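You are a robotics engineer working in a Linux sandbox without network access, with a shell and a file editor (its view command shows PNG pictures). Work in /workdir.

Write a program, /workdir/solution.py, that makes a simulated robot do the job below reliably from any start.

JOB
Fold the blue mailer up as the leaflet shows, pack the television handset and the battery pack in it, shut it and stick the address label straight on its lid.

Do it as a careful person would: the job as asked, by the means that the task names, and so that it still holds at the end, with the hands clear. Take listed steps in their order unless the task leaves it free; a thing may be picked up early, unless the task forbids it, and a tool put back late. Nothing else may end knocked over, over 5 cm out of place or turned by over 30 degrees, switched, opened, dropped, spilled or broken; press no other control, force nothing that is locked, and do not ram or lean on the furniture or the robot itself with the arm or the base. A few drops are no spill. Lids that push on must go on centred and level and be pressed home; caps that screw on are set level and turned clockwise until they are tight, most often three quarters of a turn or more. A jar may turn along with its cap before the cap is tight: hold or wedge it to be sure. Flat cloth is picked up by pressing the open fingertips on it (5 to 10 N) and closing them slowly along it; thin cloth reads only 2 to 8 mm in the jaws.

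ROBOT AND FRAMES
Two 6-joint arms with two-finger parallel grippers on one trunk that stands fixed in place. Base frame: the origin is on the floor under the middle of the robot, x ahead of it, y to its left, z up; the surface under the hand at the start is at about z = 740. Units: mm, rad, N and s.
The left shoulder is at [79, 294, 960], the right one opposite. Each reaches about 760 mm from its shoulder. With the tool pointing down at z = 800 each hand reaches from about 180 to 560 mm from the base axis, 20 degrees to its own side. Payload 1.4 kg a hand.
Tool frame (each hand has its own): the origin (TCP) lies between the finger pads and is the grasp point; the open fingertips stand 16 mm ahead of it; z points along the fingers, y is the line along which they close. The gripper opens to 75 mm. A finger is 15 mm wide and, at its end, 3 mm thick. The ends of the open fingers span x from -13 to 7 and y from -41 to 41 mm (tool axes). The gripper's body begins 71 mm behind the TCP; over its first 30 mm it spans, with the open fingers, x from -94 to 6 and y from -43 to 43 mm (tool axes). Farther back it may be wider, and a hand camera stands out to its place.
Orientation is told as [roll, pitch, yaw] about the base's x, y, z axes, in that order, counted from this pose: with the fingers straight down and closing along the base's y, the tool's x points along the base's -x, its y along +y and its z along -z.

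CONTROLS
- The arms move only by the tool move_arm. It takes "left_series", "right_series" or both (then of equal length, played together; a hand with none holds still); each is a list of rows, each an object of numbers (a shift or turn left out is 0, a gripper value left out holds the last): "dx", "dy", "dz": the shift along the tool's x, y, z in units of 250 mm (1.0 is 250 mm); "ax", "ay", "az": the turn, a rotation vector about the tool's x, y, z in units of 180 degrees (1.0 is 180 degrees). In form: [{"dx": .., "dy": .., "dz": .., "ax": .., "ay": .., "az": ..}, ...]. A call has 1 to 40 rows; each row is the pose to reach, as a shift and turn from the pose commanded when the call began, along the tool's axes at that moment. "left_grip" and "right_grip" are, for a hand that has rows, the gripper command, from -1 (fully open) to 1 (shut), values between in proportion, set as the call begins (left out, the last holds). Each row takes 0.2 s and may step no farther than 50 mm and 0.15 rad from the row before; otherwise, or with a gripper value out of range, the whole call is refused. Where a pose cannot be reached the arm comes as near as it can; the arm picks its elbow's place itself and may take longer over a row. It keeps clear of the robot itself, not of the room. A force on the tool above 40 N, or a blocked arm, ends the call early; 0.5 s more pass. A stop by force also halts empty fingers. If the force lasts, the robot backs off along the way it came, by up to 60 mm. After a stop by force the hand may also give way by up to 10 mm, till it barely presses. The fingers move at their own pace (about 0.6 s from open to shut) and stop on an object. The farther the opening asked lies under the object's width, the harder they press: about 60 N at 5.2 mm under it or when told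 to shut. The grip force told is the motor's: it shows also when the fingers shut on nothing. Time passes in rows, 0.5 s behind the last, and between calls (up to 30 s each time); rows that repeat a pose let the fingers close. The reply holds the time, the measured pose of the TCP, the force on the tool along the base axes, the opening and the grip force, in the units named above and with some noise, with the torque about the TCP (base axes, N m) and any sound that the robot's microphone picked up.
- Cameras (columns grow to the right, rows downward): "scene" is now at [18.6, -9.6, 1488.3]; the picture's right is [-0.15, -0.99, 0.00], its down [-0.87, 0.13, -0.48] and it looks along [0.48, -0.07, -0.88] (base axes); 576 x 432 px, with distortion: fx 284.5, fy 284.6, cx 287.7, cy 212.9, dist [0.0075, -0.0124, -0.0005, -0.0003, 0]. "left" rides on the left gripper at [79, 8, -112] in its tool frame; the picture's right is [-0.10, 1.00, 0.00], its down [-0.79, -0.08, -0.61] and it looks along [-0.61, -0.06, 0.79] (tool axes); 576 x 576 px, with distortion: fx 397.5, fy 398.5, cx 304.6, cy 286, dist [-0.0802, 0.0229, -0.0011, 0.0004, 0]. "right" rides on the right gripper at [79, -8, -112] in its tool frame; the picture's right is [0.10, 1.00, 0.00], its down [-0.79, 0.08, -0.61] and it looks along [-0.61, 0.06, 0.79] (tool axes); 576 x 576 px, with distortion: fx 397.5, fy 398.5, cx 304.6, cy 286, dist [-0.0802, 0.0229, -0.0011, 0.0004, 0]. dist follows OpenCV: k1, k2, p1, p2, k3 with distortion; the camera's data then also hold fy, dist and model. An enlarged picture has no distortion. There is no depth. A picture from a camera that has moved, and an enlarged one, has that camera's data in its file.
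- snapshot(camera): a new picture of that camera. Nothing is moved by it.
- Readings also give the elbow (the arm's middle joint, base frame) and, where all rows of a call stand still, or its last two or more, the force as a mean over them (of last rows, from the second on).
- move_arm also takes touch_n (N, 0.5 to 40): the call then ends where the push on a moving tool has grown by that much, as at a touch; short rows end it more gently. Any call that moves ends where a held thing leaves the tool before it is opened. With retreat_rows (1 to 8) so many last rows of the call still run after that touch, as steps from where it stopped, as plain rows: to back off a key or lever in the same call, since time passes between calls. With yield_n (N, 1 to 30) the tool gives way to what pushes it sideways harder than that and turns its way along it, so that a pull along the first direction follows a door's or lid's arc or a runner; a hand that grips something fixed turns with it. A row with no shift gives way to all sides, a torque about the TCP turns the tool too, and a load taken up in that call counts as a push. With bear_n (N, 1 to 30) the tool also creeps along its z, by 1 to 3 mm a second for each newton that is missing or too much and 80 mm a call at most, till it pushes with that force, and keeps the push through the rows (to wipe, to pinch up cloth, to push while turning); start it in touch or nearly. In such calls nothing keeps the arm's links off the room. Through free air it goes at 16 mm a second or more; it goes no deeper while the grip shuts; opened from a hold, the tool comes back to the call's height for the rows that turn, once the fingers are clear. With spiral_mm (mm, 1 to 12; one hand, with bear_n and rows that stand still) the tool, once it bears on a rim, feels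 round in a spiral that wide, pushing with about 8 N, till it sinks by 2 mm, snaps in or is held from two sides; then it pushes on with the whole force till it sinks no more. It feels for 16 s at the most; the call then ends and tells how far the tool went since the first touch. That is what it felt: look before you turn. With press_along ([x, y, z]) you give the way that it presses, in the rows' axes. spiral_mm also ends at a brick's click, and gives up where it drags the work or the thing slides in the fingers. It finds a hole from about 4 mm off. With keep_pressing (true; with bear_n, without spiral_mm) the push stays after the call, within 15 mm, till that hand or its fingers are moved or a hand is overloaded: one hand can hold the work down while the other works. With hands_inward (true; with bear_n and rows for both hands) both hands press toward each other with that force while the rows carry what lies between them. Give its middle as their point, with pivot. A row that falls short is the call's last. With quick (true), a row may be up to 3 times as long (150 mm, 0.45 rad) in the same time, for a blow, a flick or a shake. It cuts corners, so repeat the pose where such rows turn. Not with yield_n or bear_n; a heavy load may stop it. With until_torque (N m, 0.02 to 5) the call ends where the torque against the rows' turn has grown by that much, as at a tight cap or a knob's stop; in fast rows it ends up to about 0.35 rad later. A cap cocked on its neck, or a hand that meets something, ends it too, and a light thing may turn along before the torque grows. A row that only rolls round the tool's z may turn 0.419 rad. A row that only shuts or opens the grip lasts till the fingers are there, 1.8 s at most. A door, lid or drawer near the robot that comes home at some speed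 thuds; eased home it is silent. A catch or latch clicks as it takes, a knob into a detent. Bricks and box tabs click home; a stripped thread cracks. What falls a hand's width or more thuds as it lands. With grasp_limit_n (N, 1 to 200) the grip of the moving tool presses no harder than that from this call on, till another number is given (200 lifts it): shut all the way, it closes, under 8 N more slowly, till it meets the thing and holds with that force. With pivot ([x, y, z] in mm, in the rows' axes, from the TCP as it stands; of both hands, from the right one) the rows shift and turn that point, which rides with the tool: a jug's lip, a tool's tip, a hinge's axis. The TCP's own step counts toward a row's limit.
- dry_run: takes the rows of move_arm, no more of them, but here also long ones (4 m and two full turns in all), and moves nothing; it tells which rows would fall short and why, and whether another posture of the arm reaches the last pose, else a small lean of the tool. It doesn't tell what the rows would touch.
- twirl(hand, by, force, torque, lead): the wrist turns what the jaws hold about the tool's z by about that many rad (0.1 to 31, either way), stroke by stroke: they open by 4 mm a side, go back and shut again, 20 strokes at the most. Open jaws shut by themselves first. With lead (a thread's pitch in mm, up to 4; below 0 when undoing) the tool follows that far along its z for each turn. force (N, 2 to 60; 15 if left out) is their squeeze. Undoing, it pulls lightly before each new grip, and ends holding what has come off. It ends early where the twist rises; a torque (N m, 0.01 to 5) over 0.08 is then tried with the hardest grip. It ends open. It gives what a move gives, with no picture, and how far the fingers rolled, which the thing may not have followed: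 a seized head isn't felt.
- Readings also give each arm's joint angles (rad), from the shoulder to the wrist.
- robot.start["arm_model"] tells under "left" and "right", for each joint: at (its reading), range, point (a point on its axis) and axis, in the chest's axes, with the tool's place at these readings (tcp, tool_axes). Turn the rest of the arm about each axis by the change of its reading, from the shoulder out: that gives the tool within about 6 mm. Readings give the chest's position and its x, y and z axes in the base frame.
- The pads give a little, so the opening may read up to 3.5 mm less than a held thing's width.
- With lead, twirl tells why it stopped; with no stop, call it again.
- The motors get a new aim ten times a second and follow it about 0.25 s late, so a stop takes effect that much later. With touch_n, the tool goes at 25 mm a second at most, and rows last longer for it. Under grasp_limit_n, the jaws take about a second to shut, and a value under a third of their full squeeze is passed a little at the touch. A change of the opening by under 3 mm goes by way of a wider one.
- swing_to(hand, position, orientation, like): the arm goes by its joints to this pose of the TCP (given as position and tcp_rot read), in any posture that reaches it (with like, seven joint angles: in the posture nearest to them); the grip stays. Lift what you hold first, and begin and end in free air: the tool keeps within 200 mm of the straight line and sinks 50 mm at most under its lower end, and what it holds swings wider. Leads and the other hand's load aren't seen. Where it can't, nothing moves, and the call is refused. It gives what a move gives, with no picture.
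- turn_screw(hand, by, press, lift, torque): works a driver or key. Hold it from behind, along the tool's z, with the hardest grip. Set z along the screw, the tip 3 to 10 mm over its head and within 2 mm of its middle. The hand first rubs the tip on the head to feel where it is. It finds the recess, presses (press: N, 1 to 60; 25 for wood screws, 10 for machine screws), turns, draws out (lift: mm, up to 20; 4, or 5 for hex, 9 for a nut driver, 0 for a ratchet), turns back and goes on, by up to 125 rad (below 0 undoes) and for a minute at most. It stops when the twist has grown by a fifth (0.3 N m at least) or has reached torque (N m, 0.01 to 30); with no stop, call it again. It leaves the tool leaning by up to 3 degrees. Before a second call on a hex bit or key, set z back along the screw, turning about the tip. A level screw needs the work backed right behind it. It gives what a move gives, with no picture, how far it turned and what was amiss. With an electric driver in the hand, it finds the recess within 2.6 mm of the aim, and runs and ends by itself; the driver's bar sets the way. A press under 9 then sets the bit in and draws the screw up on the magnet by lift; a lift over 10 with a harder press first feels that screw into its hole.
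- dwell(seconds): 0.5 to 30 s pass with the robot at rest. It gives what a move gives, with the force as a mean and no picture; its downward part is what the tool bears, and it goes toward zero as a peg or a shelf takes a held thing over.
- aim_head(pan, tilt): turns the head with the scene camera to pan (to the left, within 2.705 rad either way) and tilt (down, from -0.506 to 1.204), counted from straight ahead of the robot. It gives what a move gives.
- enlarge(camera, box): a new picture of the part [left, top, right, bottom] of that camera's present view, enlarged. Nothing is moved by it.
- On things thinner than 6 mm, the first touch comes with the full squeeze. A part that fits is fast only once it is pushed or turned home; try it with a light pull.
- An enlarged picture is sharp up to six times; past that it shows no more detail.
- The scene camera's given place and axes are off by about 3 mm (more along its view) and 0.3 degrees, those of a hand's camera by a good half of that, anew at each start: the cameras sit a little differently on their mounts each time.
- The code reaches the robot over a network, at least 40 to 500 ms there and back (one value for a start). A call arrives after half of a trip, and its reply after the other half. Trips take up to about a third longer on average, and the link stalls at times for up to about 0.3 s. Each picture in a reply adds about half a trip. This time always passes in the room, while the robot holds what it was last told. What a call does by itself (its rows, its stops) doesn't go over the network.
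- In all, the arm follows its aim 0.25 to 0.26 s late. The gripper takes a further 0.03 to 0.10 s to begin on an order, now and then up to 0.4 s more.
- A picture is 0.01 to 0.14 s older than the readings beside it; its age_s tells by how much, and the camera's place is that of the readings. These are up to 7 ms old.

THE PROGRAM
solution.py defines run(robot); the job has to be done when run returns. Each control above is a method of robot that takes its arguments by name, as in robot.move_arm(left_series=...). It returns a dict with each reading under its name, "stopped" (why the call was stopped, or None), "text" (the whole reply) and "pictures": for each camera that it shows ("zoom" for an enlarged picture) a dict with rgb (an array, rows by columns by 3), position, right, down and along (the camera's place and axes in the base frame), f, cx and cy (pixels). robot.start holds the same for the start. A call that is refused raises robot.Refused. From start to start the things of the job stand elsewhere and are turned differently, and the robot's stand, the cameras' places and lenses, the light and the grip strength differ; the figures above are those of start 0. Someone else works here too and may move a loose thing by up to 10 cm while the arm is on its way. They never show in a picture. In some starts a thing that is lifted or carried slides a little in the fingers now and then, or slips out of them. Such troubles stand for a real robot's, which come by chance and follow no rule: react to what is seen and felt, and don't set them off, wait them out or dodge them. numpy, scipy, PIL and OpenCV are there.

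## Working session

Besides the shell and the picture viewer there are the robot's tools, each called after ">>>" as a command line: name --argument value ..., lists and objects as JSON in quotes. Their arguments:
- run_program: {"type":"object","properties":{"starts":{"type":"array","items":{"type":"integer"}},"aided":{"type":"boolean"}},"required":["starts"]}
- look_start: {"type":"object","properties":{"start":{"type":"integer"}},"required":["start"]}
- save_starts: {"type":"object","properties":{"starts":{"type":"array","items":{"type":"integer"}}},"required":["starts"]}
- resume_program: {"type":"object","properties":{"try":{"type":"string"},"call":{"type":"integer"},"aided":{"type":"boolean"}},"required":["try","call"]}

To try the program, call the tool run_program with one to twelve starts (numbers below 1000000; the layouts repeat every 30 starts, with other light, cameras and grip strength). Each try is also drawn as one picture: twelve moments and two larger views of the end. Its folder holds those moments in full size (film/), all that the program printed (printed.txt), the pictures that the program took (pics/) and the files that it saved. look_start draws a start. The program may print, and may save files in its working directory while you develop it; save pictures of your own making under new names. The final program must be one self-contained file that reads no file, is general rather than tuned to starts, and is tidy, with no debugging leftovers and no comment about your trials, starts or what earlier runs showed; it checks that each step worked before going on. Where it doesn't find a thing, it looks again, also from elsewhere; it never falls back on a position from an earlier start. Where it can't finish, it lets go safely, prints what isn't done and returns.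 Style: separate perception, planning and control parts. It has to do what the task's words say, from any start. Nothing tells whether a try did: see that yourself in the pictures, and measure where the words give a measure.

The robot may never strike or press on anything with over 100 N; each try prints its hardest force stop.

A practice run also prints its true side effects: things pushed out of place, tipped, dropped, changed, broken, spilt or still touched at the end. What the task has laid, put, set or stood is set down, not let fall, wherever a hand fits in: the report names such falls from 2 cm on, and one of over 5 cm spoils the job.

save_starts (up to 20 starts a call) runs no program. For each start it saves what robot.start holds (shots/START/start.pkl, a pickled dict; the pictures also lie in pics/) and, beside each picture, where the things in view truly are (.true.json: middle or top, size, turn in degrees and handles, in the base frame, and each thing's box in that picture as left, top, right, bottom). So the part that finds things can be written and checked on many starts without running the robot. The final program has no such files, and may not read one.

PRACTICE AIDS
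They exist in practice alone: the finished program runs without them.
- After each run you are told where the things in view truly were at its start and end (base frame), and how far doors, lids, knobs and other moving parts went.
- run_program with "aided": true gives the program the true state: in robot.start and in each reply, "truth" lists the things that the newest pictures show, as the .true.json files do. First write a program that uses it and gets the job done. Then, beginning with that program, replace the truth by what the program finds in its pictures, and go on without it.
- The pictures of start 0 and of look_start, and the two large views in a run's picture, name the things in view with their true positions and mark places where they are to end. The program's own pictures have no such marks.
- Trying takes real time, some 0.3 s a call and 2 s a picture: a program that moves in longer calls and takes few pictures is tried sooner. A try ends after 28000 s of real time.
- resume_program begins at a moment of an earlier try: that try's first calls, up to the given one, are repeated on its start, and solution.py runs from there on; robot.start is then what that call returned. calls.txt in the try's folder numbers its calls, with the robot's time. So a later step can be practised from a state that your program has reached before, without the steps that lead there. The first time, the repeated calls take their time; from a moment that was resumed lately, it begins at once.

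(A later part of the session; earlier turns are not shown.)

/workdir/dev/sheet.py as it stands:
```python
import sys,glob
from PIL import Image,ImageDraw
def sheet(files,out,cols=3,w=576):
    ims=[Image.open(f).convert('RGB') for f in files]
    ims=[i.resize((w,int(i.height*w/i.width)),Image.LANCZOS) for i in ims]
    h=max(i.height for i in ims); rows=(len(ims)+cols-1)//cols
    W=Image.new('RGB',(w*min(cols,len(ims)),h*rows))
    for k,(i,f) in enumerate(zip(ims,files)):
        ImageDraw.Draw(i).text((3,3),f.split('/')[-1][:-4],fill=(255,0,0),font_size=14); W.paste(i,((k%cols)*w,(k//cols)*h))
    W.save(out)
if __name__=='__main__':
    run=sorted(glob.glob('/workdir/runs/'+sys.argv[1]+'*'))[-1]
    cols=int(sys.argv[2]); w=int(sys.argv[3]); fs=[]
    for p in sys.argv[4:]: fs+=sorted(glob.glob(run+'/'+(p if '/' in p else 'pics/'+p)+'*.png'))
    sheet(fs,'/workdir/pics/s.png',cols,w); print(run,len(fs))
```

```bash
cd /workdir && cat src/f_walls.py dev/dev.py dev/aided.py dev/r8.py
```

```text
    # ---- sliding the blank ----

    def slide(self, path, points):
        """Press both hands on the card and take it through the places of a path."""
        tracks = {}
        for side, point in points.items():
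            spots = [place.world(point) for place in path]
            drags = [3 * step / max(np.linalg.norm(step), 20) for step in np.diff(spots, axis=0)]
            tracks[side] = [Way(spot, dragging(side, spot), drag - 10 * UP)
                            for spot, drag in zip(spots, [np.zeros(3)] + drags)]
        self.reach({side: track[0].moved(UP * 14) for side, track in tracks.items()},
                   dict.fromkeys(SIDES, 0))
        self.bear({side: track[0] for side, track in tracks.items()}, 10)
        self.go({side: track[1:] for side, track in tracks.items()}, step=18)
        for _ in range(4):
            lags = {side: (track[-1].point - self.hands[side].point()) * (1, 1, 0)
                    for side, track in tracks.items()}
            if max(map(np.linalg.norm, lags.values())) < 5:
                break
            self.go({side: [self.hands[side].way.moved(lag, self.hands[side].way.force, 2)]
                     for side, lag in lags.items()})
        self.lift_off(SIDES)

    def square_up(self, goal, hindrance):
        """Slide and turn the flat blank to the place where it is folded."""
        for _ in range(8):
            place = self.mailer.place
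            if place.distance(goal) < 12 and abs(wrap(place.yaw - goal.yaw)) < 4:
                return
            path = route(place, goal, *hindrance)
            beyond = [abs(p.yaw - place.yaw) > 52 for p in path] + [True]
            path = path[:beyond.index(True)]
            self.slide(path, drag_points(path))
            self.park()
            self.find_blank()
        raise Setback("the blank does not follow the hands")

    # ---- the back wall ----

    def open_wing(self):
        holder = self.mailer.way((-70, 170, CARD), tool(-V, 22, unit(V + U)))
        self.pry(RIGHT, ("wing", RIGHT), (138.5, 177), turn(V, -4) @ tool(-V, 6, V), holder, 54)
        self.go({RIGHT: [self.hands[RIGHT].way.moved(self.mailer.place.axes @ vec(34, 0, -15))]}, step=12)
        self.mailer.angles["wing", RIGHT] = rest_after(54)
        self.lift_off(SIDES)

    def grip_wing(self, holder):
        """Hold the base down with the left hand and take the right wing in the other."""
        mailer, gap = self.mailer, 42
        grip = on_wing(mailer, mailer.angles["back"], mailer.angles["lid"], 0)
        if mailer.angles["back"] < 15:
            lower = TIP - vec(0, gap / 2 + 3, 0)
            ways = [replace(grip, point=mailer.place.world(point), at=lower)
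                    for point in ((160, 155, 45), (156, 178, 12), (152, 178, 3), (118, 178, 3))]
        else:
            ways = [grip.moved(-back * grip.axes @ UP) for back in (48, 0)]
        self.reach({LEFT: holder.moved(UP * 14), RIGHT: ways[0]}, {RIGHT: gap, LEFT: 0})
        self.bear({LEFT: holder}, 16)
        self.go({RIGHT: ways[1:]}, step=10)
        self.go({RIGHT: [grip.moved(rows=5)]}, {RIGHT: 0})

    def release_wing(self, wall, lid):
        """Let the creases spring back to about the given angles, and draw the fingers off."""
        free = on_wing(self.mailer, wall, lid, 0)
        self.go({RIGHT: [free]}, step=15)
        self.go({}, {RIGHT: 30})
        self.go({RIGHT: [free.moved(-50 * free.axes @ UP)]})
        self.lift_off(SIDES)

    def raise_lid(self):
        """Fold the back wall far enough for the lid to stay off the table."""
        mailer = self.mailer
        self.grip_wing(mailer.way((15, -22, CARD), tool(-U, 14, heading(30))))
        self.go({RIGHT: [on_wing(mailer, wall, min(80 - wall, 0))
                        for wall in between(mailer.angles["back"], 96)]}, step=15)
        self.body.wait(3)
        self.go({RIGHT: [on_wing(mailer, 75, 0, 0.5)]}, step=15)
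        self.release_wing(49, -2)

    def fold_back_wall(self):
        """Take the wall over by the lid's wing; the lid stays upright and so bends back."""
        mailer = self.mailer
        rest, lid = mailer.angles["back"], mailer.angles["lid"]
        self.grip_wing(mailer.way((15, -32, CARD), tool(-U, 22, heading(50))))
        self.go({LEFT: [self.hands[LEFT].way.moved(force=mailer.place.axes @ V * 3 - UP * 18)],
                 RIGHT: [on_wing(mailer, wall, np.interp(wall, (80, WALL_STOP), (lid, -62)))
                        for wall in between(rest, WALL_STOP)]}, step=15)
        self.crease(RIGHT)
        self.go({RIGHT: [on_wing(mailer, 112, -48, 0.4)]}, step=15)
        self.release_wing(86, -33)

    def shift_to(self, goal):
        """Slide the blank, whose side walls still lie flat, a short way."""
        place = self.mailer.place
        goal = replace(goal, yaw=place.yaw + wrap(goal.yaw - place.yaw))
        self.slide([place, goal], {side: vec(128 * side, -12, CARD) for side in SIDES})

    # ---- the front wall and the ears ----

    def prop_front_wall(self):
        """Tip the blank up by its lid and let its front edge down on the left fingers."""
        mailer = self.mailer
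        prop = mailer.way((FRONT_EDGE[0] + 9, FRONT_EDGE[1] + 10, 2), at_front_wall(0))
        self.reach({RIGHT: tipping(mailer, -10), LEFT: prop.moved(mailer.place.axes @ vec(0, -26, 12))},
                   dict.fromkeys(SIDES, 0))
        self.go({RIGHT: [tipping(mailer, angle) for angle in between(-10, 25, 4)]})
        DEV.get("hook", lambda *_: 0)("tipped")  # DEV
        self.go({LEFT: [prop.moved(UP * 5, rows=5), prop.moved(force=-3 * UP, rows=4)]})
        self.go({RIGHT: [tipping(mailer, angle) for angle in between(25, -8, 5)]})
        DEV.get("hook", lambda *_: 0)("let down")  # DEV
        mailer.place = replace(mailer.place, x=mailer.place.x + 4)

    def fold_front_wall(self):
        mailer, ahead = self.mailer, self.mailer.place.axes @ V
        first = max(mailer.angles["front"], 16)
        flat = mailer.angles["front"] < 12
        if flat:
            self.prop_front_wall()
        else:
            self.reach({LEFT: behind_front_wall(mailer, first, 0).moved(-14 * ahead)}, {LEFT: 0})
        holder = mailer.way((10, 8, CARD), tool(heading(-14), 27, -U), -20 * UP)
        self.reach({RIGHT: holder.moved(UP * 30)}, {RIGHT: 0})
        left = self.hands[LEFT].way
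        self.go({RIGHT: [holder.moved(UP * 14), holder.moved(UP * 4, -UP * 2, 5), replace(holder, rows=8)],
                 LEFT: [left, left, left.moved(force=flat * (4 * ahead - 3 * UP))]})
        DEV.get("hook", lambda *_: 0)("propped")  # DEV
        ways = [behind_front_wall(mailer, angle) for angle in (first, *between(first, WALL_STOP, 6))]
        ways[0].rows = 6
        self.go({LEFT: ways, RIGHT: [resisting(holder, way) for way in ways]}, step=15)
        DEV.get("hook", lambda *_: 0)("over")  # DEV
        self.crease(LEFT)
        self.go({LEFT: [behind_front_wall(mailer, *way) for way in ((112, 0.4), (80, 0), (60, 0))]},
                step=15)
        self.lift_off(SIDES, 70)

    def fold_ears(self, side, walls):
        mailer = self.mailer
        holder = mailer.way((-140 * side, -12, CARD), tool(-side * U - 0.4 * V, 22, side * U))
        self.reach({-side: holder.moved(UP * 14), side: watching(mailer, side)}, dict.fromkeys(SIDES, 0))
        self.bear({-side: holder}, 14)
        for wall in walls:
            rest = mailer.angles[wall + " ear", side]
            self.twist_ear(side, wall, self.nudge_back_ear(side) if wall == "back" and rest < 28 else rest)
        self.lift_off([-side], 70)
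        self.withdraw()

    def nudge_back_ear(self, side):
        """Push a back ear out from under the wing; tell the angle at which it will rest."""
        mailer, top = self.mailer, 92
        rest, outward = mailer.angles["back ear", side], mailer.place.axes @ U * side
        start = behind_ear(mailer, side, rest, 0, 13)
        self.reach({side: start.moved(40 * outward)})
        self.go({side: [start] + [behind_ear(mailer, side, a) for a in between(rest, top)]}, step=12)
        self.go({side: [self.hands[side].way.moved(force=self.hands[side].way.force, rows=4),
                        behind_ear(mailer, side, 60, 0), behind_ear(mailer, side, 40, 0).moved(35 * outward)]})
        self.lift_off([side], 70)
        return rest_after(top) - 4

    def twist_ear(self, side, wall, rest):
        """Take an ear in the fingers and turn it far enough for it to rest square to its wall."""
        mailer, first = self.mailer, max(rest, 14)
        grip = on_ear(mailer, wall, side, first)
        astride = replace(grip, point=on_ear(mailer, wall, side, rest).point)
        self.reach({side: astride.moved(-48 * astride.axes @ UP)}, {side: 34})
        self.go({side: [astride]}, step=15)
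        self.go({side: [grip.moved(rows=5)]}, {side: 0}, grasp_limit_n=25)
        self.go({side: [on_ear(mailer, wall, side, angle) for angle in between(first, 150)]})
        self.body.wait(10)
        self.go({side: [on_ear(mailer, wall, side, angle) for angle in between(150, 90)]})
        self.go({}, {side: 18}, grasp_limit_n=200)
        self.lift_off([side], 55)

    # ---- the side walls ----

    def roll_side_wall(self, side):
        mailer, holder = self.mailer, holding(self.mailer, -side)
        inner, edge, upright = ("inner", side), vec(side * 224.5, 0), at_side_wall(side, 4, -4)
        u, _, w = np.abs(folded(mailer.angles, inner, (*edge, 0)))
        creased = mailer.angles["outer", side] > 35 and mailer.angles["top", side] + mailer.angles[inner] > 50
        strokes = (STRADDLE, *TUCK) if creased else (WEDGE, LIFT, *TUCK)
        if w < 13:
            self.pry(side, inner, edge, upright, holder, 54)
        else:
            first = rolling(mailer, side, strokes[0])[0].moved()
            if u > 185 and not creased:
                first = mailer.way((side * (u + 12), 0, np.clip(w - 12, 4, 50)), upright)
            self.reach({side: first, -side: holder.moved(UP * 14)}, {side: strokes[0][0], -side: 0})
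            self.bear({-side: holder})
        for stroke in strokes:
            DEV["chunk"] = DEV.get("roll chunk", 40)  # DEV
            self.body.insist({side: rolling(mailer, side, stroke)}, {side: stroke[0]}, step=10)
            if stroke is WEDGE and u > 185 and self.hands[side].push() @ mailer.place.axes @ U * side > -0.8:
                raise Setback("a side wall slipped off the finger")
        locked = self.lock_tabs(side)
        self.lift_off([side], 100)
        self.lift_off([-side], 80)
        if not locked:
            raise Setback("a side wall's tabs did not click home")

    def lock_tabs(self, side):
        """Pinch the wall and stroke it downward till both of its tabs have clicked."""
        mailer, move, clicks = self.mailer, self.body.insist, self.body.clicks
        for grip in (15, 15, 21):
            move({side: [pinching(mailer, side, 24, 2, 3)]}, {side: 10.5})
            move({side: [pinching(mailer, side, 24, 4, 6)]}, {side: 0}, grasp_limit_n=grip)
            rolled = self.hands[side].gap > 2.5 * CARD
            if rolled:
                move({side: [pinching(mailer, side, height, grip - 1) for height in (20, 12, 5)]})
                move({side: [pinching(mailer, side, 7, 0, 3)]})
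            move({}, {side: 22}, grasp_limit_n=200)
            if self.body.clicks >= clicks + 2 or not rolled:
                break
        return self.body.clicks >= clicks + 2


# ---- development helpers (never part of the final file) ----
import os, pickle, time
np.set_printoptions(precision=1, suppress=True, linewidth=200)
TRUTHNAME = {'front': 'front wall', 'back': 'back wall', 'lid': 'lid', 'flap': 'tuck flap'}
SHORT = {'front': 'F', 'back': 'B', 'lid': 'L', 'flap': 'T'}
for s_, w_ in ((1, 'right'), (-1, 'left')):
    for k_, t_, a_ in (('front ear', 'front ear', 'fe'), ('back ear', 'back ear', 'be'), ('wing', 'lid wing', 'w'), ('outer', 'outer wall', 'o'), ('top', 'wall top', 't'), ('inner', 'inner wall', 'i')):
        TRUTHNAME[k_, s_] = w_ + ' ' + t_; SHORT[k_, s_] = w_[0].upper() + a_
DEV = {'n': 0, 'truth': {}, 'file': None, 'place': None, 'tag': '', 'echo': False}
def log(*a):
    line = ' '.join(str(x) for x in a)
    if DEV['echo']: print(line); return
    if DEV['file'] is None: DEV['file'] = open('log.txt', 'w')
    DEV['file'].write(line + '\n'); DEV['file'].flush()
def take_truth(reply):
    for t in reply.get('truth') or []: DEV['truth'][t['name']] = dict(t, n=DEV['n'])
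def true_angles():
    return {k: DEV['truth'].get('blue mailer ' + n, {'now': 0.0})['now'] for k, n in TRUTHNAME.items()}
def true_place(name='blue mailer'):
    t = DEV['truth'][name]; return Place(t['centre'][0], t['centre'][1], t['yaw'])
def angle_text(A): return ' '.join(f'{SHORT[k]}={a:.0f}' + '?' * (DEV['truth'].get('blue mailer ' + TRUTHNAME[k], {}).get('n', 0) < DEV['n'] - DEV.get('age', 0)) for k, a in A.items() if abs(a) > 1.5)
def truth_text():
    if 'blue mailer' not in DEV['truth']: return ''
    p = true_place(); return f"box({p.x:.0f},{p.y:.0f},{p.yaw:.0f},t{DEV['truth']['blue mailer'].get('tilt')}) " + angle_text(true_angles())
def trace(body, name, reply):
    import sys
    DEV['n'] += 1; take_truth(reply)
    f = sys._getframe(2); names = []
    while f and len(names) < 2:
        if f.f_code.co_name not in ('go', 'call', 'wait', '<lambda>', '<listcomp>', '<dictcomp>', 'move'): names.append(f.f_code.co_name)
        f = f.f_back
    o = f"[{DEV['n']}] {'<'.join(names)}"
    if 'left_position' in reply:
        P = DEV['place'] or Place(0, 0, 0); o += f" t={reply['t']:.0f}"
        for h in body.hands.values():
            if np.linalg.norm(h.read_tcp - getattr(h, 'logged', 0)) > 1.5 or abs(h.gap - getattr(h, 'lgap', 0)) > 1.5:
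                o += f" |{h.name[0]}{P.local(h.point()).round().astype(int)} P{(h.push() @ P.axes).round(1)} g{h.gap:.0f}"+(f" plan{P.local(h.way.point+h.way.axes@(TIP-h.way.at)).round().astype(int)}{(h.way.force@P.axes).round().astype(int)}" if DEV.get('plan') else ''); h.logged = h.read_tcp; h.lgap = h.gap
        for line in reply['text'].split('\n'):
            if line and not line.startswith(('t:', 'left_', 'right_', 'chest', 'head', 'left joints', 'right joints', 'stops so far')): o += '\n      > ' + line[:200]
    quiet = DEV.get('quiet') and any(q in names[0] for q in DEV['quiet']) and '>' not in o
    if reply.get('truth') and not quiet:
        now = truth_text().split(); o += ' ' + ' '.join(x for x in now if x not in DEV.get('last', ()) and x[-1] != '?'); DEV['last'] = [x.rstrip('?') for x in now]
    if type(body.robot).__name__ == 'Sim': o += '   ' + body.robot.contacts()
    if not quiet: log(o.rstrip())
def guarded(f):
    def run(robot):
        import traceback
        t0 = time.time(); take_truth(robot.start)
        try: f(robot)
        except Exception as e: log(traceback.format_exc()); print('EXC', repr(e)[:150])
        log('real time', round(time.time() - t0))
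    return run
def enc(x, memo):
    t = type(x)
    if t.__name__ in ('Thing',): return ('@thing', x.name)
    if isinstance(x, tuple) and hasattr(x, '_fields'): return ('@nt', t.__name__, [enc(v, memo) for v in x])
    if t in (list, tuple): return t(enc(v, memo) for v in x)
    if t is dict: return ('@dict', [(enc(k, memo), enc(v, memo)) for k, v in x.items()])
    if globals().get(t.__name__) is t and hasattr(x, '__dict__'):
        if id(x) in memo: return ('@ref', id(x))
        memo[id(x)] = 1
        return ('@obj', t.__name__, id(x), {k: enc(v, memo) for k, v in vars(x).items() if k not in ('robot', 'go') and not (t.__name__ == 'Picture' and k in ('rgb', 'blue', 'green', 'light'))})
    return x
def dec(x, memo):
    if type(x) is tuple and x and isinstance(x[0], str):
        if x[0] == '@thing': return [t for t in (HANDSET, BATTERY, LABEL, FEEDER) if t.name == x[1]][0]
        if x[0] == '@nt': return globals()[x[1]](*[dec(v, memo) for v in x[2]])
        if x[0] == '@dict': return {dec(k, memo): dec(v, memo) for k, v in x[1]}
        if x[0] == '@ref': return memo[x[1]]
        if x[0] == '@obj':
            o = memo[x[2]] = object.__new__(globals()[x[1]]); o.__dict__.update({k: dec(v, memo) for k, v in x[3].items()}); return o
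    if type(x) in (list, tuple): return type(x)(dec(v, memo) for v in x)
    return x
def checkpoint(job, name):
    if type(job.body.robot).__name__ == 'Sim': return
    job.body.wait(0.5)
    pickle.dump((enc(job, {}), DEV['n'], DEV['truth']), open(f'ck_{name}.pkl', 'wb')); log(f"=== checkpoint {name} at call {DEV['n']}"); print('ck', name, DEV['n'])
def restore(robot, run, name):
    import glob
    x, DEV['n'], DEV['truth'] = pickle.load(open(glob.glob(f'/workdir/runs/{run}*/ck_{name}.pkl')[0], 'rb'))
    job = dec(x, {}); job.body.robot = robot; job.body.clicks = 0; job.go = job.body.go; DEV['place'] = job.mailer.place; take_truth(robot.start)
    for h in job.hands.values():
        before = h.read_tcp; h.read(robot.start); log('restored', h.name, h.read_tcp - before)
    return job
BALLS=np.array([[93, 1, -121, 8], [89, 0, -35, 6], [-20, -16, -60, 17], [24, -106, -93, -6], [-44, -3, -216, 43], [-152, -44, -94, -6], [-114, 85, -103, -10], [-148, -5, -29, -31], [-118, -8, -197, 25], [-118, 0, -165, 32], [-80, -30, -28, 2], [18, 6, -155, 19], [-56, -27, -180, 14], [-173, -79, -72, -14], [-96, 16, -75, 8], [-32, 5, -176, 31], [-54, -4, -30, 10], [-88, -47, -76, 4]],float); BLINK=[5, 5, 5, 5, 5, 5, 5, 5, 4, 4, 5, 2, 4, 2, 5, 5, 5, 5]
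def link_frames(arm,q):
    total,shift,out=np.eye(3),np.zeros(3),[]
    for point,axis,angle in zip(arm.points,arm.axes,q-arm.home):
        step=rotation(axis*angle); shift=shift+total@(point-step@point); total=total@step
        M=np.eye(4); M[:3,:3]=total; M[:3,3]=shift; out.append(M)
    return np.array(out)
def balls(arm,q,cache={}):
    key=arm.points[0,1]>0
    if key not in cache:
        T=np.eye(4); T[:3,3],T[:3,:3]=arm.pose(np.zeros(6)); cache[key]=np.linalg.inv(link_frames(arm,np.zeros(6)))@T
    M=(link_frames(arm,q)@cache[key])[BLINK]; return np.einsum('kij,kj->ki',M[:,:3,:3],BALLS[:,:3])+M[:,:3,3]
def arms_gap(a,b):
    D=np.linalg.norm(a[:,None]-b[None],axis=2)-BALLS[:,3][:,None]-BALLS[:,3][None]; i,j=np.unravel_index(D.argmin(),D.shape)
    return D.min(),f'{BLINK[i]}{BALLS[i,:3].astype(int).tolist()}>{BLINK[j]}{BALLS[j,:3].astype(int).tolist()}'.replace(' ','')
def check_rows(body,rows):
    worst={}; q={s:h.arm.solve(h.told.tcp,h.told.axes,h.told.goal)[0] for s,h in body.hands.items()}
    for i in range(0,len(next(iter(rows.values())))):
        for s in rows:
            r=rows[s][i]; h=body.hands[s]; q[s]=h.arm.solve(r.tcp,r.axes,q[s])[0]
            for k,x in((h.name+' trunk',trunk_gap(r.tcp,r.axes)+8),(h.name+' joint',np.degrees(np.minimum(q[s]-h.arm.low,h.arm.high-q[s]).min())*4)):
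                if x<worst.get(k,(8,))[0]: worst[k]=(round(x),i)
        x,w=arms_gap(*(balls(body.hands[s].arm,q[s]) for s in(LEFT,RIGHT)))
        if x<worst.get('arms',(8,))[0]: worst['arms']=(round(x),i,w)
    if worst: log('   NEAR',worst)
def aided_look(self, camera='scene'):
    if type(self.body.robot).__name__ == 'Sim':
        self.body.call('snapshot', camera=camera); self.mailer = Mailer(true_place(), true_angles()); DEV['place'] = self.mailer.place
    else: shot(self)
Job.look = aided_look
def shot(j,tag='',cams=()):
    p=j.mailer.place; n0=DEV['n']; j.eyes.scene(p.world([(u,v,w) for u in(-140,140) for v in(60,200) for w in(40,170)])); j.eyes.scene(p.world([(u,v,w) for u in(-240,240) for v in(-120,230) for w in(0,150)]))
    for s in cams: j.eyes.hand(s)
    t=true_place(); b=j.bias; j.mailer=Mailer(Place(t.x+b[0],t.y+b[1],t.yaw+b[2]),true_angles()); DEV['place']=j.mailer.place; DEV['age']=DEV['n']-n0; log('##',tag,truth_text()); DEV['age']=0
def watch(j,tag,ck=True):
    j.go({s:[watching(j.mailer,s)] for s in SIDES},step=45,free=True); shot(j,tag,SIDES)
    DEV.setdefault('data',[]).append((tag,DEV['n'],deepcopy(DEV['truth']))); pickle.dump(DEV['data'],open('data.pkl','wb'))
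    if ck: checkpoint(j,tag)
    return j.mailer.angles
from copy import deepcopy
@guarded
def run(robot):
    DEV['quiet']=('scene','hand','park','checkpoint','bear','watch','calibrate','reach','twist','lift_off'); DEV['plan']=1
    j=restore(robot,'068','ears'); m=j.mailer; side=LEFT; DEV['roll chunk']=4
    j.roll_side_wall(LEFT)
    watch(j,'walls'); j.park(); shot(j); j.eyes.scene()
```

```bash
cd /workdir && ls runs | tail -14; ls runs/073_start19 runs/073_start19/pics | head -60; python3 dev/sheet.py 073 3 520 'pics/*' ; cat dev/h.py dev/sim.py
```

```text
060_start19
061_start19
062_start19
063_start19
064_start19
065_start19
066_start19
067_start19
068_start19
069_start19
070_start19
071_start19
072_start19
073_start19
runs/073_start19:
calls.txt
ck_walls.pkl
data.pkl
film
film.png
log.txt
pics
printed.txt
solution.py

runs/073_start19/pics:
344_zoom.json
344_zoom.png
345_zoom.json
345_zoom.png
346_right.json
346_right.png
347_left.json
347_left.png
351_zoom.json
351_zoom.png
352_zoom.json
352_zoom.png
353_scene.json
353_scene.png
/workdir/runs/073_start19 7
import glob
open('/tmp/all.py','w').write(''.join(open(f).read() for f in sorted(glob.glob('/workdir/src/*.py'))))
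for f_ in ['/tmp/all.py','/workdir/dev/dev.py','/workdir/dev/sim.py','/workdir/dev/aided.py']: exec(compile(open(f_).read(),f_,'exec'))
from PIL import Image,ImageDraw
DEV['echo']=True
ITEMS=[('television handset',(136,42,18),Place(380,380,30),.11,(30,30,30)),('battery pack',(60,45,16),Place(520,360,10),.08,(230,200,30))]
def film(sim,calls=None,n=12,eye=(-250,-420,330),at=(0,20,50),cols=4,size=(380,300),f=560,out='/workdir/pics/s.png',place=None,times=None):
    F=[x for x in sim.frames if calls is None or calls[0]<=x[1]<=calls[1]]; P=place or sim.place()[0]; ims=[]
    for i in (np.linspace(0,len(F)-1,n).round().astype(int) if times is None else [np.argmin([abs(x[0]-t) for x in F]) for t in times]):
        im=Image.fromarray(sim.draw(P.world(eye),P.world(at),size,f,F[i][2])); ImageDraw.Draw(im).text((3,3),f'[{F[i][1]}] {F[i][0]:.1f}',fill=(200,0,0),font_size=14); ims.append(np.array(im))
    while len(ims)%cols: ims.append(ims[0]*0)
    Image.fromarray(np.vstack([np.hstack(ims[k:k+cols]) for k in range(0,len(ims),cols)])).save(out)
class Eyes:
    def __init__(s,body): pass
def keep(sim,j,name):
    pickle.dump((sim.save(),{s:(tuple(h.told[:4]),vars(h.told.way),h.sag) for s,h in j.hands.items()}),open(f'/tmp/state_{name}.pkl','wb'))
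def back(sim,j,name):
    st,H=pickle.load(open(f'/tmp/state_{name}.pkl','rb')); sim.load(st); r=sim.reply()
    for s,h in j.hands.items(): h.read(r); h.told=Row(*H[s][0],Way(**H[s][1])); h.sag=H[s][2]
    j.look()
exec(open('/workdir/dev/clear.py').read())
DEV['quiet']=('park','aided_look','reach','bear')
class Kin(Sim):
    """no physics: the arms stand where they are told, less the push"""
    def run(s,T,path):
        for h in s.arms:
            if path and h in path: s.qc[h]=path[h][-1]
            s.d.qpos[s.jq[h]]=s.qc[h] if not hasattr(s,'job') else s.goal.get(h,s.qc[h])
        mujoco.mj_kinematics(s.m,s.d)
def kin(place,angles,items=()):
    sim=Kin(place,items); j=Job(sim); sim.job=j; sim.goal={}; rows0=j.body._rows
    def rows(ways):
        r=rows0(ways)
        for s in r: sim.goal[HAND_NAME[s]]=r[s][-1].goal
        return r
    j.body._rows=rows; j.park(gaps={1:0,-1:0}); sim.set_angles(angles); j.look(); return sim,j
Kin.__name__='Sim'
def scan(tag,angles,f,places):
    """plan a step without physics at several places; print the worst margins"""
    global log
    old=log; out=[]
    for P in places:
        near={}
        def log(*a):
            if str(a[0]).strip()=='NEAR':
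                for k,v in a[1].items():
                    if v[0]<near.get(k,(99,))[0]: near[k]=v
        try: sim,j=kin(Place(*P),angles); f(j); r=''
        except Setback as e: r=str(e)[4:]
        out.append(f"{P}: {r} "+' '.join(f'{k}={v[0]}'+(' '+v[2] if len(v)>2 else '') for k,v in near.items()))
    log=old; print(tag,' | '.join(out))
"""My own rough physics model (from measurements) with the robot's call interface."""
import mujoco, pickle, time
from copy import deepcopy
from scipy.spatial import ConvexHull
def nm(k): return k if isinstance(k,str) else k[0].replace(' ','_')+('R' if k[1]>0 else 'L')
TRUTHNAME={'front':'front wall','back':'back wall','lid':'lid','flap':'tuck flap'}
for s_,w_ in((1,'right'),(-1,'left')):
    for k_,t_ in(('front ear','front ear'),('back ear','back ear'),('wing','lid wing'),('outer','outer wall'),('top','wall top'),('inner','inner wall')): TRUTHNAME[k_,s_]=w_+' '+t_
def S(a,k=1e-3): return ' '.join(f'{x*k:.6g}' for x in np.ravel(a))
def QU(R): return S(np.roll(Rotation.from_matrix(R).as_quat(),1),1)
def finger_pieces(s):
    L=[(16,-6,8,3),(0,-19.5,8,6),(-15,-32,8,8),(-36,-50,9,15),(-58,-90,10,22)]
    return [np.array([(x,s*y,z) for z,a,b,t in L[i:i+2] for x in(a,b) for y in(0,t)],float) for i in range(4)]
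def cyl(c0,c1,r,n=12):
    c0,c1=np.array(c0,float),np.array(c1,float); z=unit(c1-c0); x=unit(np.cross(z,[.3,.5,.81])); y=np.cross(z,x)
    return np.array([c+r*(x*cos(a)+y*sin(a)) for c in(c0,c1) for a in np.arange(n)*360/n])
def box(lo,hi): return np.array([(x,y,z) for x in(lo[0],hi[0]) for y in(lo[1],hi[1]) for z in(lo[2],hi[2])],float)
def hand_pieces(side):
    return {'body':box((-94,-43,-90),(6,43,-60)),'motor':cyl((-44,0,-88),(-44,0,-170),35),'stick':cyl((0,0,-105),(85,-8*side,-125),7,6),
            'cam':(box((-21,-21,-25),(21,21,2))@turn(V,-37.6).T+(79,-8*side,-112))}
class Refused(Exception): pass
class Sim:
    Refused=Refused
    def __init__(s,place,items=(),feeder=None,mu=(0.52,0.5,0.4),seed=0,kk=1.0,neg=140):
        st=pickle.load(open('/workdir/shots/7/start.pkl','rb')); s.model=st['arm_model']; s.shapes=[]; meshes=[]
        def geom(name,body,P,col,cls,mass=None):
            meshes.append(f'<mesh name="{name}" vertex="{S(P)}" inertia="convex"/>'); s.shapes.append((name,body,P,col))
            return f'<geom name="{name}" type="mesh" mesh="{name}" class="{cls}" '+(f'mass="{mass}"' if mass else '')+'/>'
        s.arms={h:Arm(s.model[h],vec(0,0,960)) for h in('left','right')}; X=''; act=''; excl=''
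        for side in SIDES:
            h=HAND_NAME[side]; A=s.arms[h]; close=''
            for j in range(6):
                X+=f'<body name="{h}{j}" gravcomp="1"><joint name="{h}{j}" pos="{S(A.points[j])}" axis="{S(A.axes[j],1)}" ref="{A.home[j]}" range="{A.low[j]} {A.high[j]}" armature="{.032 if j<3 else .002}" damping="{5 if j<3 else 1.2}" frictionloss="{[.35,1.05,.95,.07,.07,.07][j]}" solimpfriction=".99 .999 .001" solreffriction=".004 1"/>'
                X+=f'<inertial pos="{S((A.points[j]+A.points[min(j+1,5)])/2)}" mass="{[.3,1.4,1,.45,.4,.3][j]}" diaginertia=".001 .001 .001"/>'; close+='</body>'
                act+=f'<position joint="{h}{j}" kp="{80 if j<3 else 10}"/>'
                if j in(1,2): X+=geom(f'{h}_link{j}',f'{h}{j}',cyl(A.points[j],A.points[j+1],34),(225,225,225),h)
                if j==3:
                    X+=geom(f'{h}_wrist',f'{h}{j}',cyl(A.points[3]-A.axes[3]*35,A.points[3]+A.axes[3]*35,34),(70,70,70),h)
                    X+=geom(f'{h}_wrist2',f'{h}{j}',cyl(A.tcp+A.tool@(-44,0,-166)+A.axes[4]*-30,A.tcp+A.tool@(-44,0,-166)+A.axes[4]*100,31),(70,70,70),h)
            X+=f'<body name="{h}tool" pos="{S(A.tcp)}" quat="{QU(A.tool)}" gravcomp="1">'
            for n,P in hand_pieces(side).items(): X+=geom(f'{h}_{n}',h+'tool',P,(90,90,90),h,.08)
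            for f in(1,-1):
                X+=f'<body name="{h}f{f}" gravcomp="1"><joint name="{h}f{f}" type="slide" axis="0 {f} 0" range="0 .0375" solreflimit=".004 1" solimplimit=".99 .999 .001" armature=".3" damping="60"/>'
                for i,P in enumerate(finger_pieces(f)): X+=geom(f'{h}_f{"+" if f>0 else "-"}{i}',f'{h}f{f}',P,(140,120,110),h,.01)
                X+='</body>'; act+=f'<position joint="{h}f{f}" kp="23000" forcerange="-60 60"/>'
            X+='</body>'+close
        def slab(out,panel,name):
            P=out.copy()
            lines=[PANELS[k] for k in PANELS if PANELS[k].parent==name]+([panel] if panel.parent else [])
            for L in lines:
                n=np.cross(L.axis,UP); d=(P-L.hinge)@n; sg=np.sign(d.mean())
                P+=np.where(np.abs(d)<.5,sg*1.15,0)[:,None]*n
            return np.vstack([P+UP*1.1,P-UP*1.1])
        def body(k):
            p=PANELS[k]; n=nm(k); o=''
            area=abs(np.cross(p.outline,np.roll(p.outline,-1,0))[:,2].sum())/2; m=area*.5e-6
            if p.parent is None:
                o+=f'<body name="base" pos="{S(place.origin)}" quat="{QU(place.axes)}"><freejoint name="box"/>'
                parts=[((-89.5,-52.9),(89.5,52.9))]+[((min(a*93,a*97.2),-52.9),(max(a*93,a*97.2),52.9)) for a in(1,-1)]
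                for i,(lo,hi) in enumerate(parts): o+=geom(f'base{i}','base',box((*lo,0),(*hi,2.2)),(60,110,190),'card',m if i==0 else 1e-4)
            else:
                d=(p.outline-p.hinge)@np.cross(p.axis,UP); on=p.outline[np.abs(d)<.5]@p.axis; K=kk*.25*(on.max()-on.min())/108
                o+=f'<body name="{n}"><joint name="{n}" pos="{S(p.hinge)}" axis="{S(p.axis,1)}" range="{np.radians(-neg)} {np.radians(140)}" stiffness="{K}" damping="{K*.03}" frictionloss="{K*.025}" armature="2e-5" solreflimit=".004 1" solimplimit=".97 .99 .001"/>'
                o+=geom(n,n,slab(p.outline,p,k),(60,110,190),'card',m)
                if k[0]=='inner':
                    for a in(1,-1): o+=geom(f'{n}tab{a}',n,np.array([(k[1]*u,a*v,w) for u,v in((224,17),(227.3,19.5),(227.3,36.5),(224,39)) for w in(0,2.2)]),(220,220,240),'card',1e-5)
            return o+''.join(body(c) for c in PANELS if PANELS[c].parent==k)+'</body>'
        X+=body('base'); s.items=items
        for name,size,pl,mass,col in items:
            n=name.split()[0]; X+=f'<body name="{n}" pos="{S(pl.origin+UP*size[2]/2)}" quat="{QU(pl.axes)}"><freejoint/>'+geom(n,n,box(-np.array(size)/2,np.array(size)/2),col,'item',mass)+'</body>'
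        X+=geom('plate','world',box((-100,-450,800),(150,450,848)),(50,50,55),'plate')
        if feeder: X+=geom('feeder','world',feeder.world(box((-60,-60,0),(60,60,75))),(40,40,50),'item')
        s.shapes.append(('table','world',box((150,-550,730),(800,550,740)),(130,150,135)))
        xml=f'''<mujoco><compiler angle="radian" autolimits="true"/><option timestep=".002" integrator="implicitfast" cone="elliptic" impratio="10"><flag multiccd="enable"/></option>
<default><geom solref=".004 1" solimp=".97 .995 .001" condim="3"/>
<default class="left"><geom contype="1" conaffinity="14" friction="{mu[0]}" priority="2"/></default><default class="right"><geom contype="2" conaffinity="13" friction="{mu[0]}" priority="2"/></default>
<default class="card"><geom contype="4" conaffinity="7" friction="{mu[2]}"/></default><default class="item"><geom contype="4" conaffinity="7" friction=".6" priority="1"/></default><default class="plate"><geom contype="8" conaffinity="0"/></default></default>
<asset>{''.join(meshes)}</asset><worldbody><geom name="table" type="plane" pos="0 0 .74" size="2 2 1" contype="4" conaffinity="7" friction="{mu[1]}" priority="1"/>{X}</worldbody>
<equality>{''.join(f'<joint joint1="{h}f1" joint2="{h}f-1" solref=".004 1" solimp=".99 .999 .001"/>' for h in s.arms)}</equality>
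<contact><exclude body1="leftf1" body2="leftf-1"/>{''.join(f'<exclude body1="{nm(("outer",a))}" body2="{nm(("inner",a))}"/>' for a in SIDES)}</contact><actuator>{act}</actuator></mujoco>'''
        s.m=mujoco.MjModel.from_xml_string(xml); s.d=mujoco.MjData(s.m); m=s.m
        s.jq={h:np.array([m.joint(f'{h}{j}').qposadr[0] for j in range(6)]) for h in s.arms}; s.ja={'right':np.arange(6),'left':np.arange(8,14)}
        s.keys=[k for k in PANELS if k!='base']; s.hq=np.array([m.joint(nm(k)).qposadr[0] for k in s.keys])
        s.hj=np.array([m.joint(nm(k)).id for k in s.keys]); s.hl=kk*np.array([crease_length(k)*{'top':.77,'inner':.8}.get(k[0],1) for k in s.keys])
        s.qc={h:A.home.copy() for h,A in s.arms.items()}; s.cmd={h:A.pose(A.home) for h,A in s.arms.items()}; s.g={h:.0375 for h in s.arms}; s.gc=dict(s.g)
        for h in s.arms:
            for f in(1,-1): s.d.qpos[m.joint(f'{h}f{f}').qposadr[0]]=.0375
        s.frames=[]; s.seen={}; s.n=0; s.rec=False; s.verbose=True; s.run(0.1,None); s.start=dict(s.reply(),arm_model=s.model)
    def save(s): return deepcopy((s.d.qpos.copy(),s.d.qvel.copy(),s.m.qpos_spring.copy(),s.qc,s.cmd,s.g,s.gc,s.m.actuator_forcerange.copy()))
    def load(s,x):
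        q,v,r,s.qc,s.cmd,s.g,s.gc,fr=deepcopy(x); s.d.qpos[:]=q; s.d.qvel[:]=v; s.m.qpos_spring[s.hq]=r[s.hq]; s.m.actuator_forcerange[:]=fr; mujoco.mj_forward(s.m,s.d)
    def set_angles(s,A):
        for k,a in A.items(): i=s.hq[s.keys.index(k)]; s.d.qpos[i]=s.m.qpos_spring[i]=np.radians(a)
    def run(s,T,path):
        m,d=s.m,s.d; f=np.zeros(6)
        for i in range(int(round(T/.02))):
            for h in s.arms:
                if path and h in path:
                    Q=path[h]; t=np.clip((i*.02-.15)/.2,0,len(Q)-1); k=min(int(t),len(Q)-2); s.qc[h]=Q[k]+(Q[k+1]-Q[k])*(t-k)
                d.ctrl[s.ja[h]]=s.qc[h]; s.gc[h]+=np.clip(s.g[h]-s.gc[h],-.0013,.0013); d.ctrl[s.ja[h][-1]+1:s.ja[h][-1]+3]=s.gc[h]
            mujoco.mj_step(m,d,10)
            q=d.qpos[s.hq]; r=m.qpos_spring[s.hq]; y=np.radians(15)
            sg=np.sign(q); aq=np.abs(q); ar=r*sg; on=(aq>y)&(aq-ar>y)
            ar=np.where(on,np.maximum(ar,.55*(aq-y)),ar); ar=np.where(on&(.68*(aq-y)>ar),ar+(.68*(aq-y)-ar)*.02/5,ar); m.qpos_spring[s.hq]=np.where(on,ar*sg,r)
            ar=np.abs(m.qpos_spring[s.hq]); far=y+ar/.55; m.jnt_stiffness[s.hj]=s.hl*1.08/1000/(far-ar)
            if i%3==0:
                for c in range(d.ncon):
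                    a,b=m.geom(d.contact.geom1[c]).name,m.geom(d.contact.geom2[c]).name
                    if b.startswith(('left','right')) and not a.startswith(('left','right')): a,b=b,a
                    if a.startswith(('left','right')):
                        mujoco.mj_contactForce(m,d,c,f); s.seen[a,b]=max(s.seen.get((a,b),0),np.linalg.norm(f[:3]))
            if s.rec and i%10==0: s.frames.append((d.time,s.n,d.qpos.copy()))
    def place(s):
        b=s.d.body('base'); R=b.xmat.reshape(3,3); return Place(*(b.xpos[:2]*1000),np.degrees(np.arctan2(R[1,0],R[0,0]))),np.degrees(np.arccos(min(1,R[2,2])))
    def angles(s): return dict(zip(s.keys,np.degrees(s.d.qpos[s.hq])))
    def reply(s):
        pl,tilt=s.place(); r={'t':round(s.d.time,1),'stopped':None,'text':'','pictures':{},'chest position':[0,0,960.]}
        r['truth']=[{'name':'blue mailer','centre':[pl.x,pl.y,741],'yaw':pl.yaw,'tilt':round(tilt)}]+[{'name':'blue mailer '+TRUTHNAME[k],'now':a} for k,a in s.angles().items()]
        for name,*_ in s.items:
            b=s.d.body(name.split()[0]); R=b.xmat.reshape(3,3); r['truth'].append({'name':name,'centre':(b.xpos*1000).round(1).tolist(),'yaw':np.degrees(np.arctan2(R[1,0],R[0,0])),'tilt':round(np.degrees(np.arccos(min(1,R[2,2]))))})
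        for h,A in s.arms.items():
            q=s.d.qpos[s.jq[h]]; p,R=A.pose(q); w=-np.linalg.solve(A.jacobian(q,np.zeros(3)).T,(s.qc[h]-q)*np.r_[[8e4]*3,[1e4]*3])
            r.update({h+'_position':p,h+'_tcp_rot':Rotation.from_matrix(R@TOOL_DOWN).as_euler('xyz'),h+'_joint angles':np.insert(q,2,0),h+'_wrist_force':w[:3],h+'_torque':w[3:]/1000,
                      h+'_finger_gap':sum(s.d.joint(f'{h}f{f}').qpos[0] for f in(1,-1))*1000,h+'_grasp_force':abs(s.d.actuator_force[s.ja[h][-1]+1])})
        return r
    def move_arm(s,left_series=None,right_series=None,left_grip=None,right_grip=None,grasp_limit_n=None,**k):
        path={}; s.n+=1
        for h,rows,g in(('left',left_series,left_grip),('right',right_series,right_grip)):
            if not rows: continue
            p0,R0=s.cmd[h]; Q=[s.qc[h]]; prev=(p0,R0); assert len(rows)<=40
            for r in rows:
                p=p0+R0@vec(*(r.get(a,0) for a in('dx','dy','dz')))*250; R=R0@rotation(vec(*(r.get(a,0) for a in('ax','ay','az')))*np.pi)
                assert np.linalg.norm(p-prev[0])<=50 and np.linalg.norm(rotvec(R@prev[1].T))<=.15; prev=(p,R)
                q,e=s.arms[h].solve(p,R,Q[-1]); Q.append(q)
                if e>1: print('SIM falls short',h,p.round(),round(e,1))
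            s.cmd[h]=prev; path[h]=Q; n=len(rows)
            if g is not None: s.g[h]=(1-g)/2*.0375-(.0026 if g==1 else 0)
            if grasp_limit_n: a=s.ja[h][-1]+1; s.m.actuator_forcerange[a:a+2]=(-min(60,grasp_limit_n),60)
        s.run(n*.2+.7,path); return s.reply()
    def dwell(s,seconds): s.n+=1; s.run(seconds,None); return s.reply()
    def snapshot(s,camera): return {'truth':s.reply()['truth'],'pictures':{},'text':'','stopped':None}
    def contacts(s):
        o={}
        for (a,b),f in s.seen.items():
            if f>.3 and not(a[:5]==b[:5]): o.setdefault(a.replace('left_','L.').replace('right_','R.'),[]).append(f'{b}:{f:.0f}')
        s.seen={}; return ' '.join(f'{a}>{",".join(v)}' for a,v in sorted(o.items()))
    def draw(s,eye,at,size=(400,300),f=520,qpos=None):
        d=s.d
        if qpos is not None: d=mujoco.MjData(s.m); d.qpos[:]=qpos; mujoco.mj_kinematics(s.m,d)
        eye=np.array(eye,float); z=unit(at-eye); x=unit(np.cross(z,UP)); C=np.array([x,np.cross(z,x),z]); Wd,H=size
        im=np.full((H,Wd,3),245,np.uint8); Z=np.zeros((H,Wd)); ID=np.zeros((H,Wd),np.int32); gx,gy=np.meshgrid((np.arange(Wd)-Wd/2)/f,(np.arange(H)-H/2)/f); fid=0
        for name,body,P,col in s.shapes:
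            if name=='plate' or 'link1' in name: continue
            b=d.body(body); Pw=P@b.xmat.reshape(3,3).T+b.xpos*1000; Pc=(Pw-eye)@C.T
            if Pc[:,2].min()<20 and name!='table': continue
            hull=ConvexHull(Pc); eqs=np.unique(hull.equations.round(4),axis=0)
            for e in eqs:
                if e[3]<=0: continue
                on=Pc[np.abs(Pc@e[:3]+e[3])<.15]
                if len(on)<3: continue
                mask=np.zeros((H,Wd),np.uint8)
                if name=='table':
                    if abs((e[:3]@C)[2])<.9: continue
                    mask[:]=1
                else: cv2.fillConvexPoly(mask,cv2.convexHull((on[:,:2]/on[:,2:]*f+(Wd/2,H/2)).round().astype(np.int32)),1)
                yy,xx=np.nonzero(mask); inv=np.clip(-(gx[yy,xx]*e[0]+gy[yy,xx]*e[1]+e[2])/e[3],0 if name=='table' else 1/on[:,2].max(),1 if name=='table' else 1/on[:,2].min()); k=inv>Z[yy,xx]; yy,xx=yy[k],xx[k]
                Z[yy,xx]=inv[k]; im[yy,xx]=np.array(col)*(.65+.35*((e[:3]@C)@unit(vec(-.3,-.4,.85)))); fid+=1; ID[yy,xx]=fid if name[:4] not in('left','righ') else hash(name)%9999+1000
        im[(ID!=np.roll(ID,1,0))|(ID!=np.roll(ID,1,1))]//=2
        return im
```

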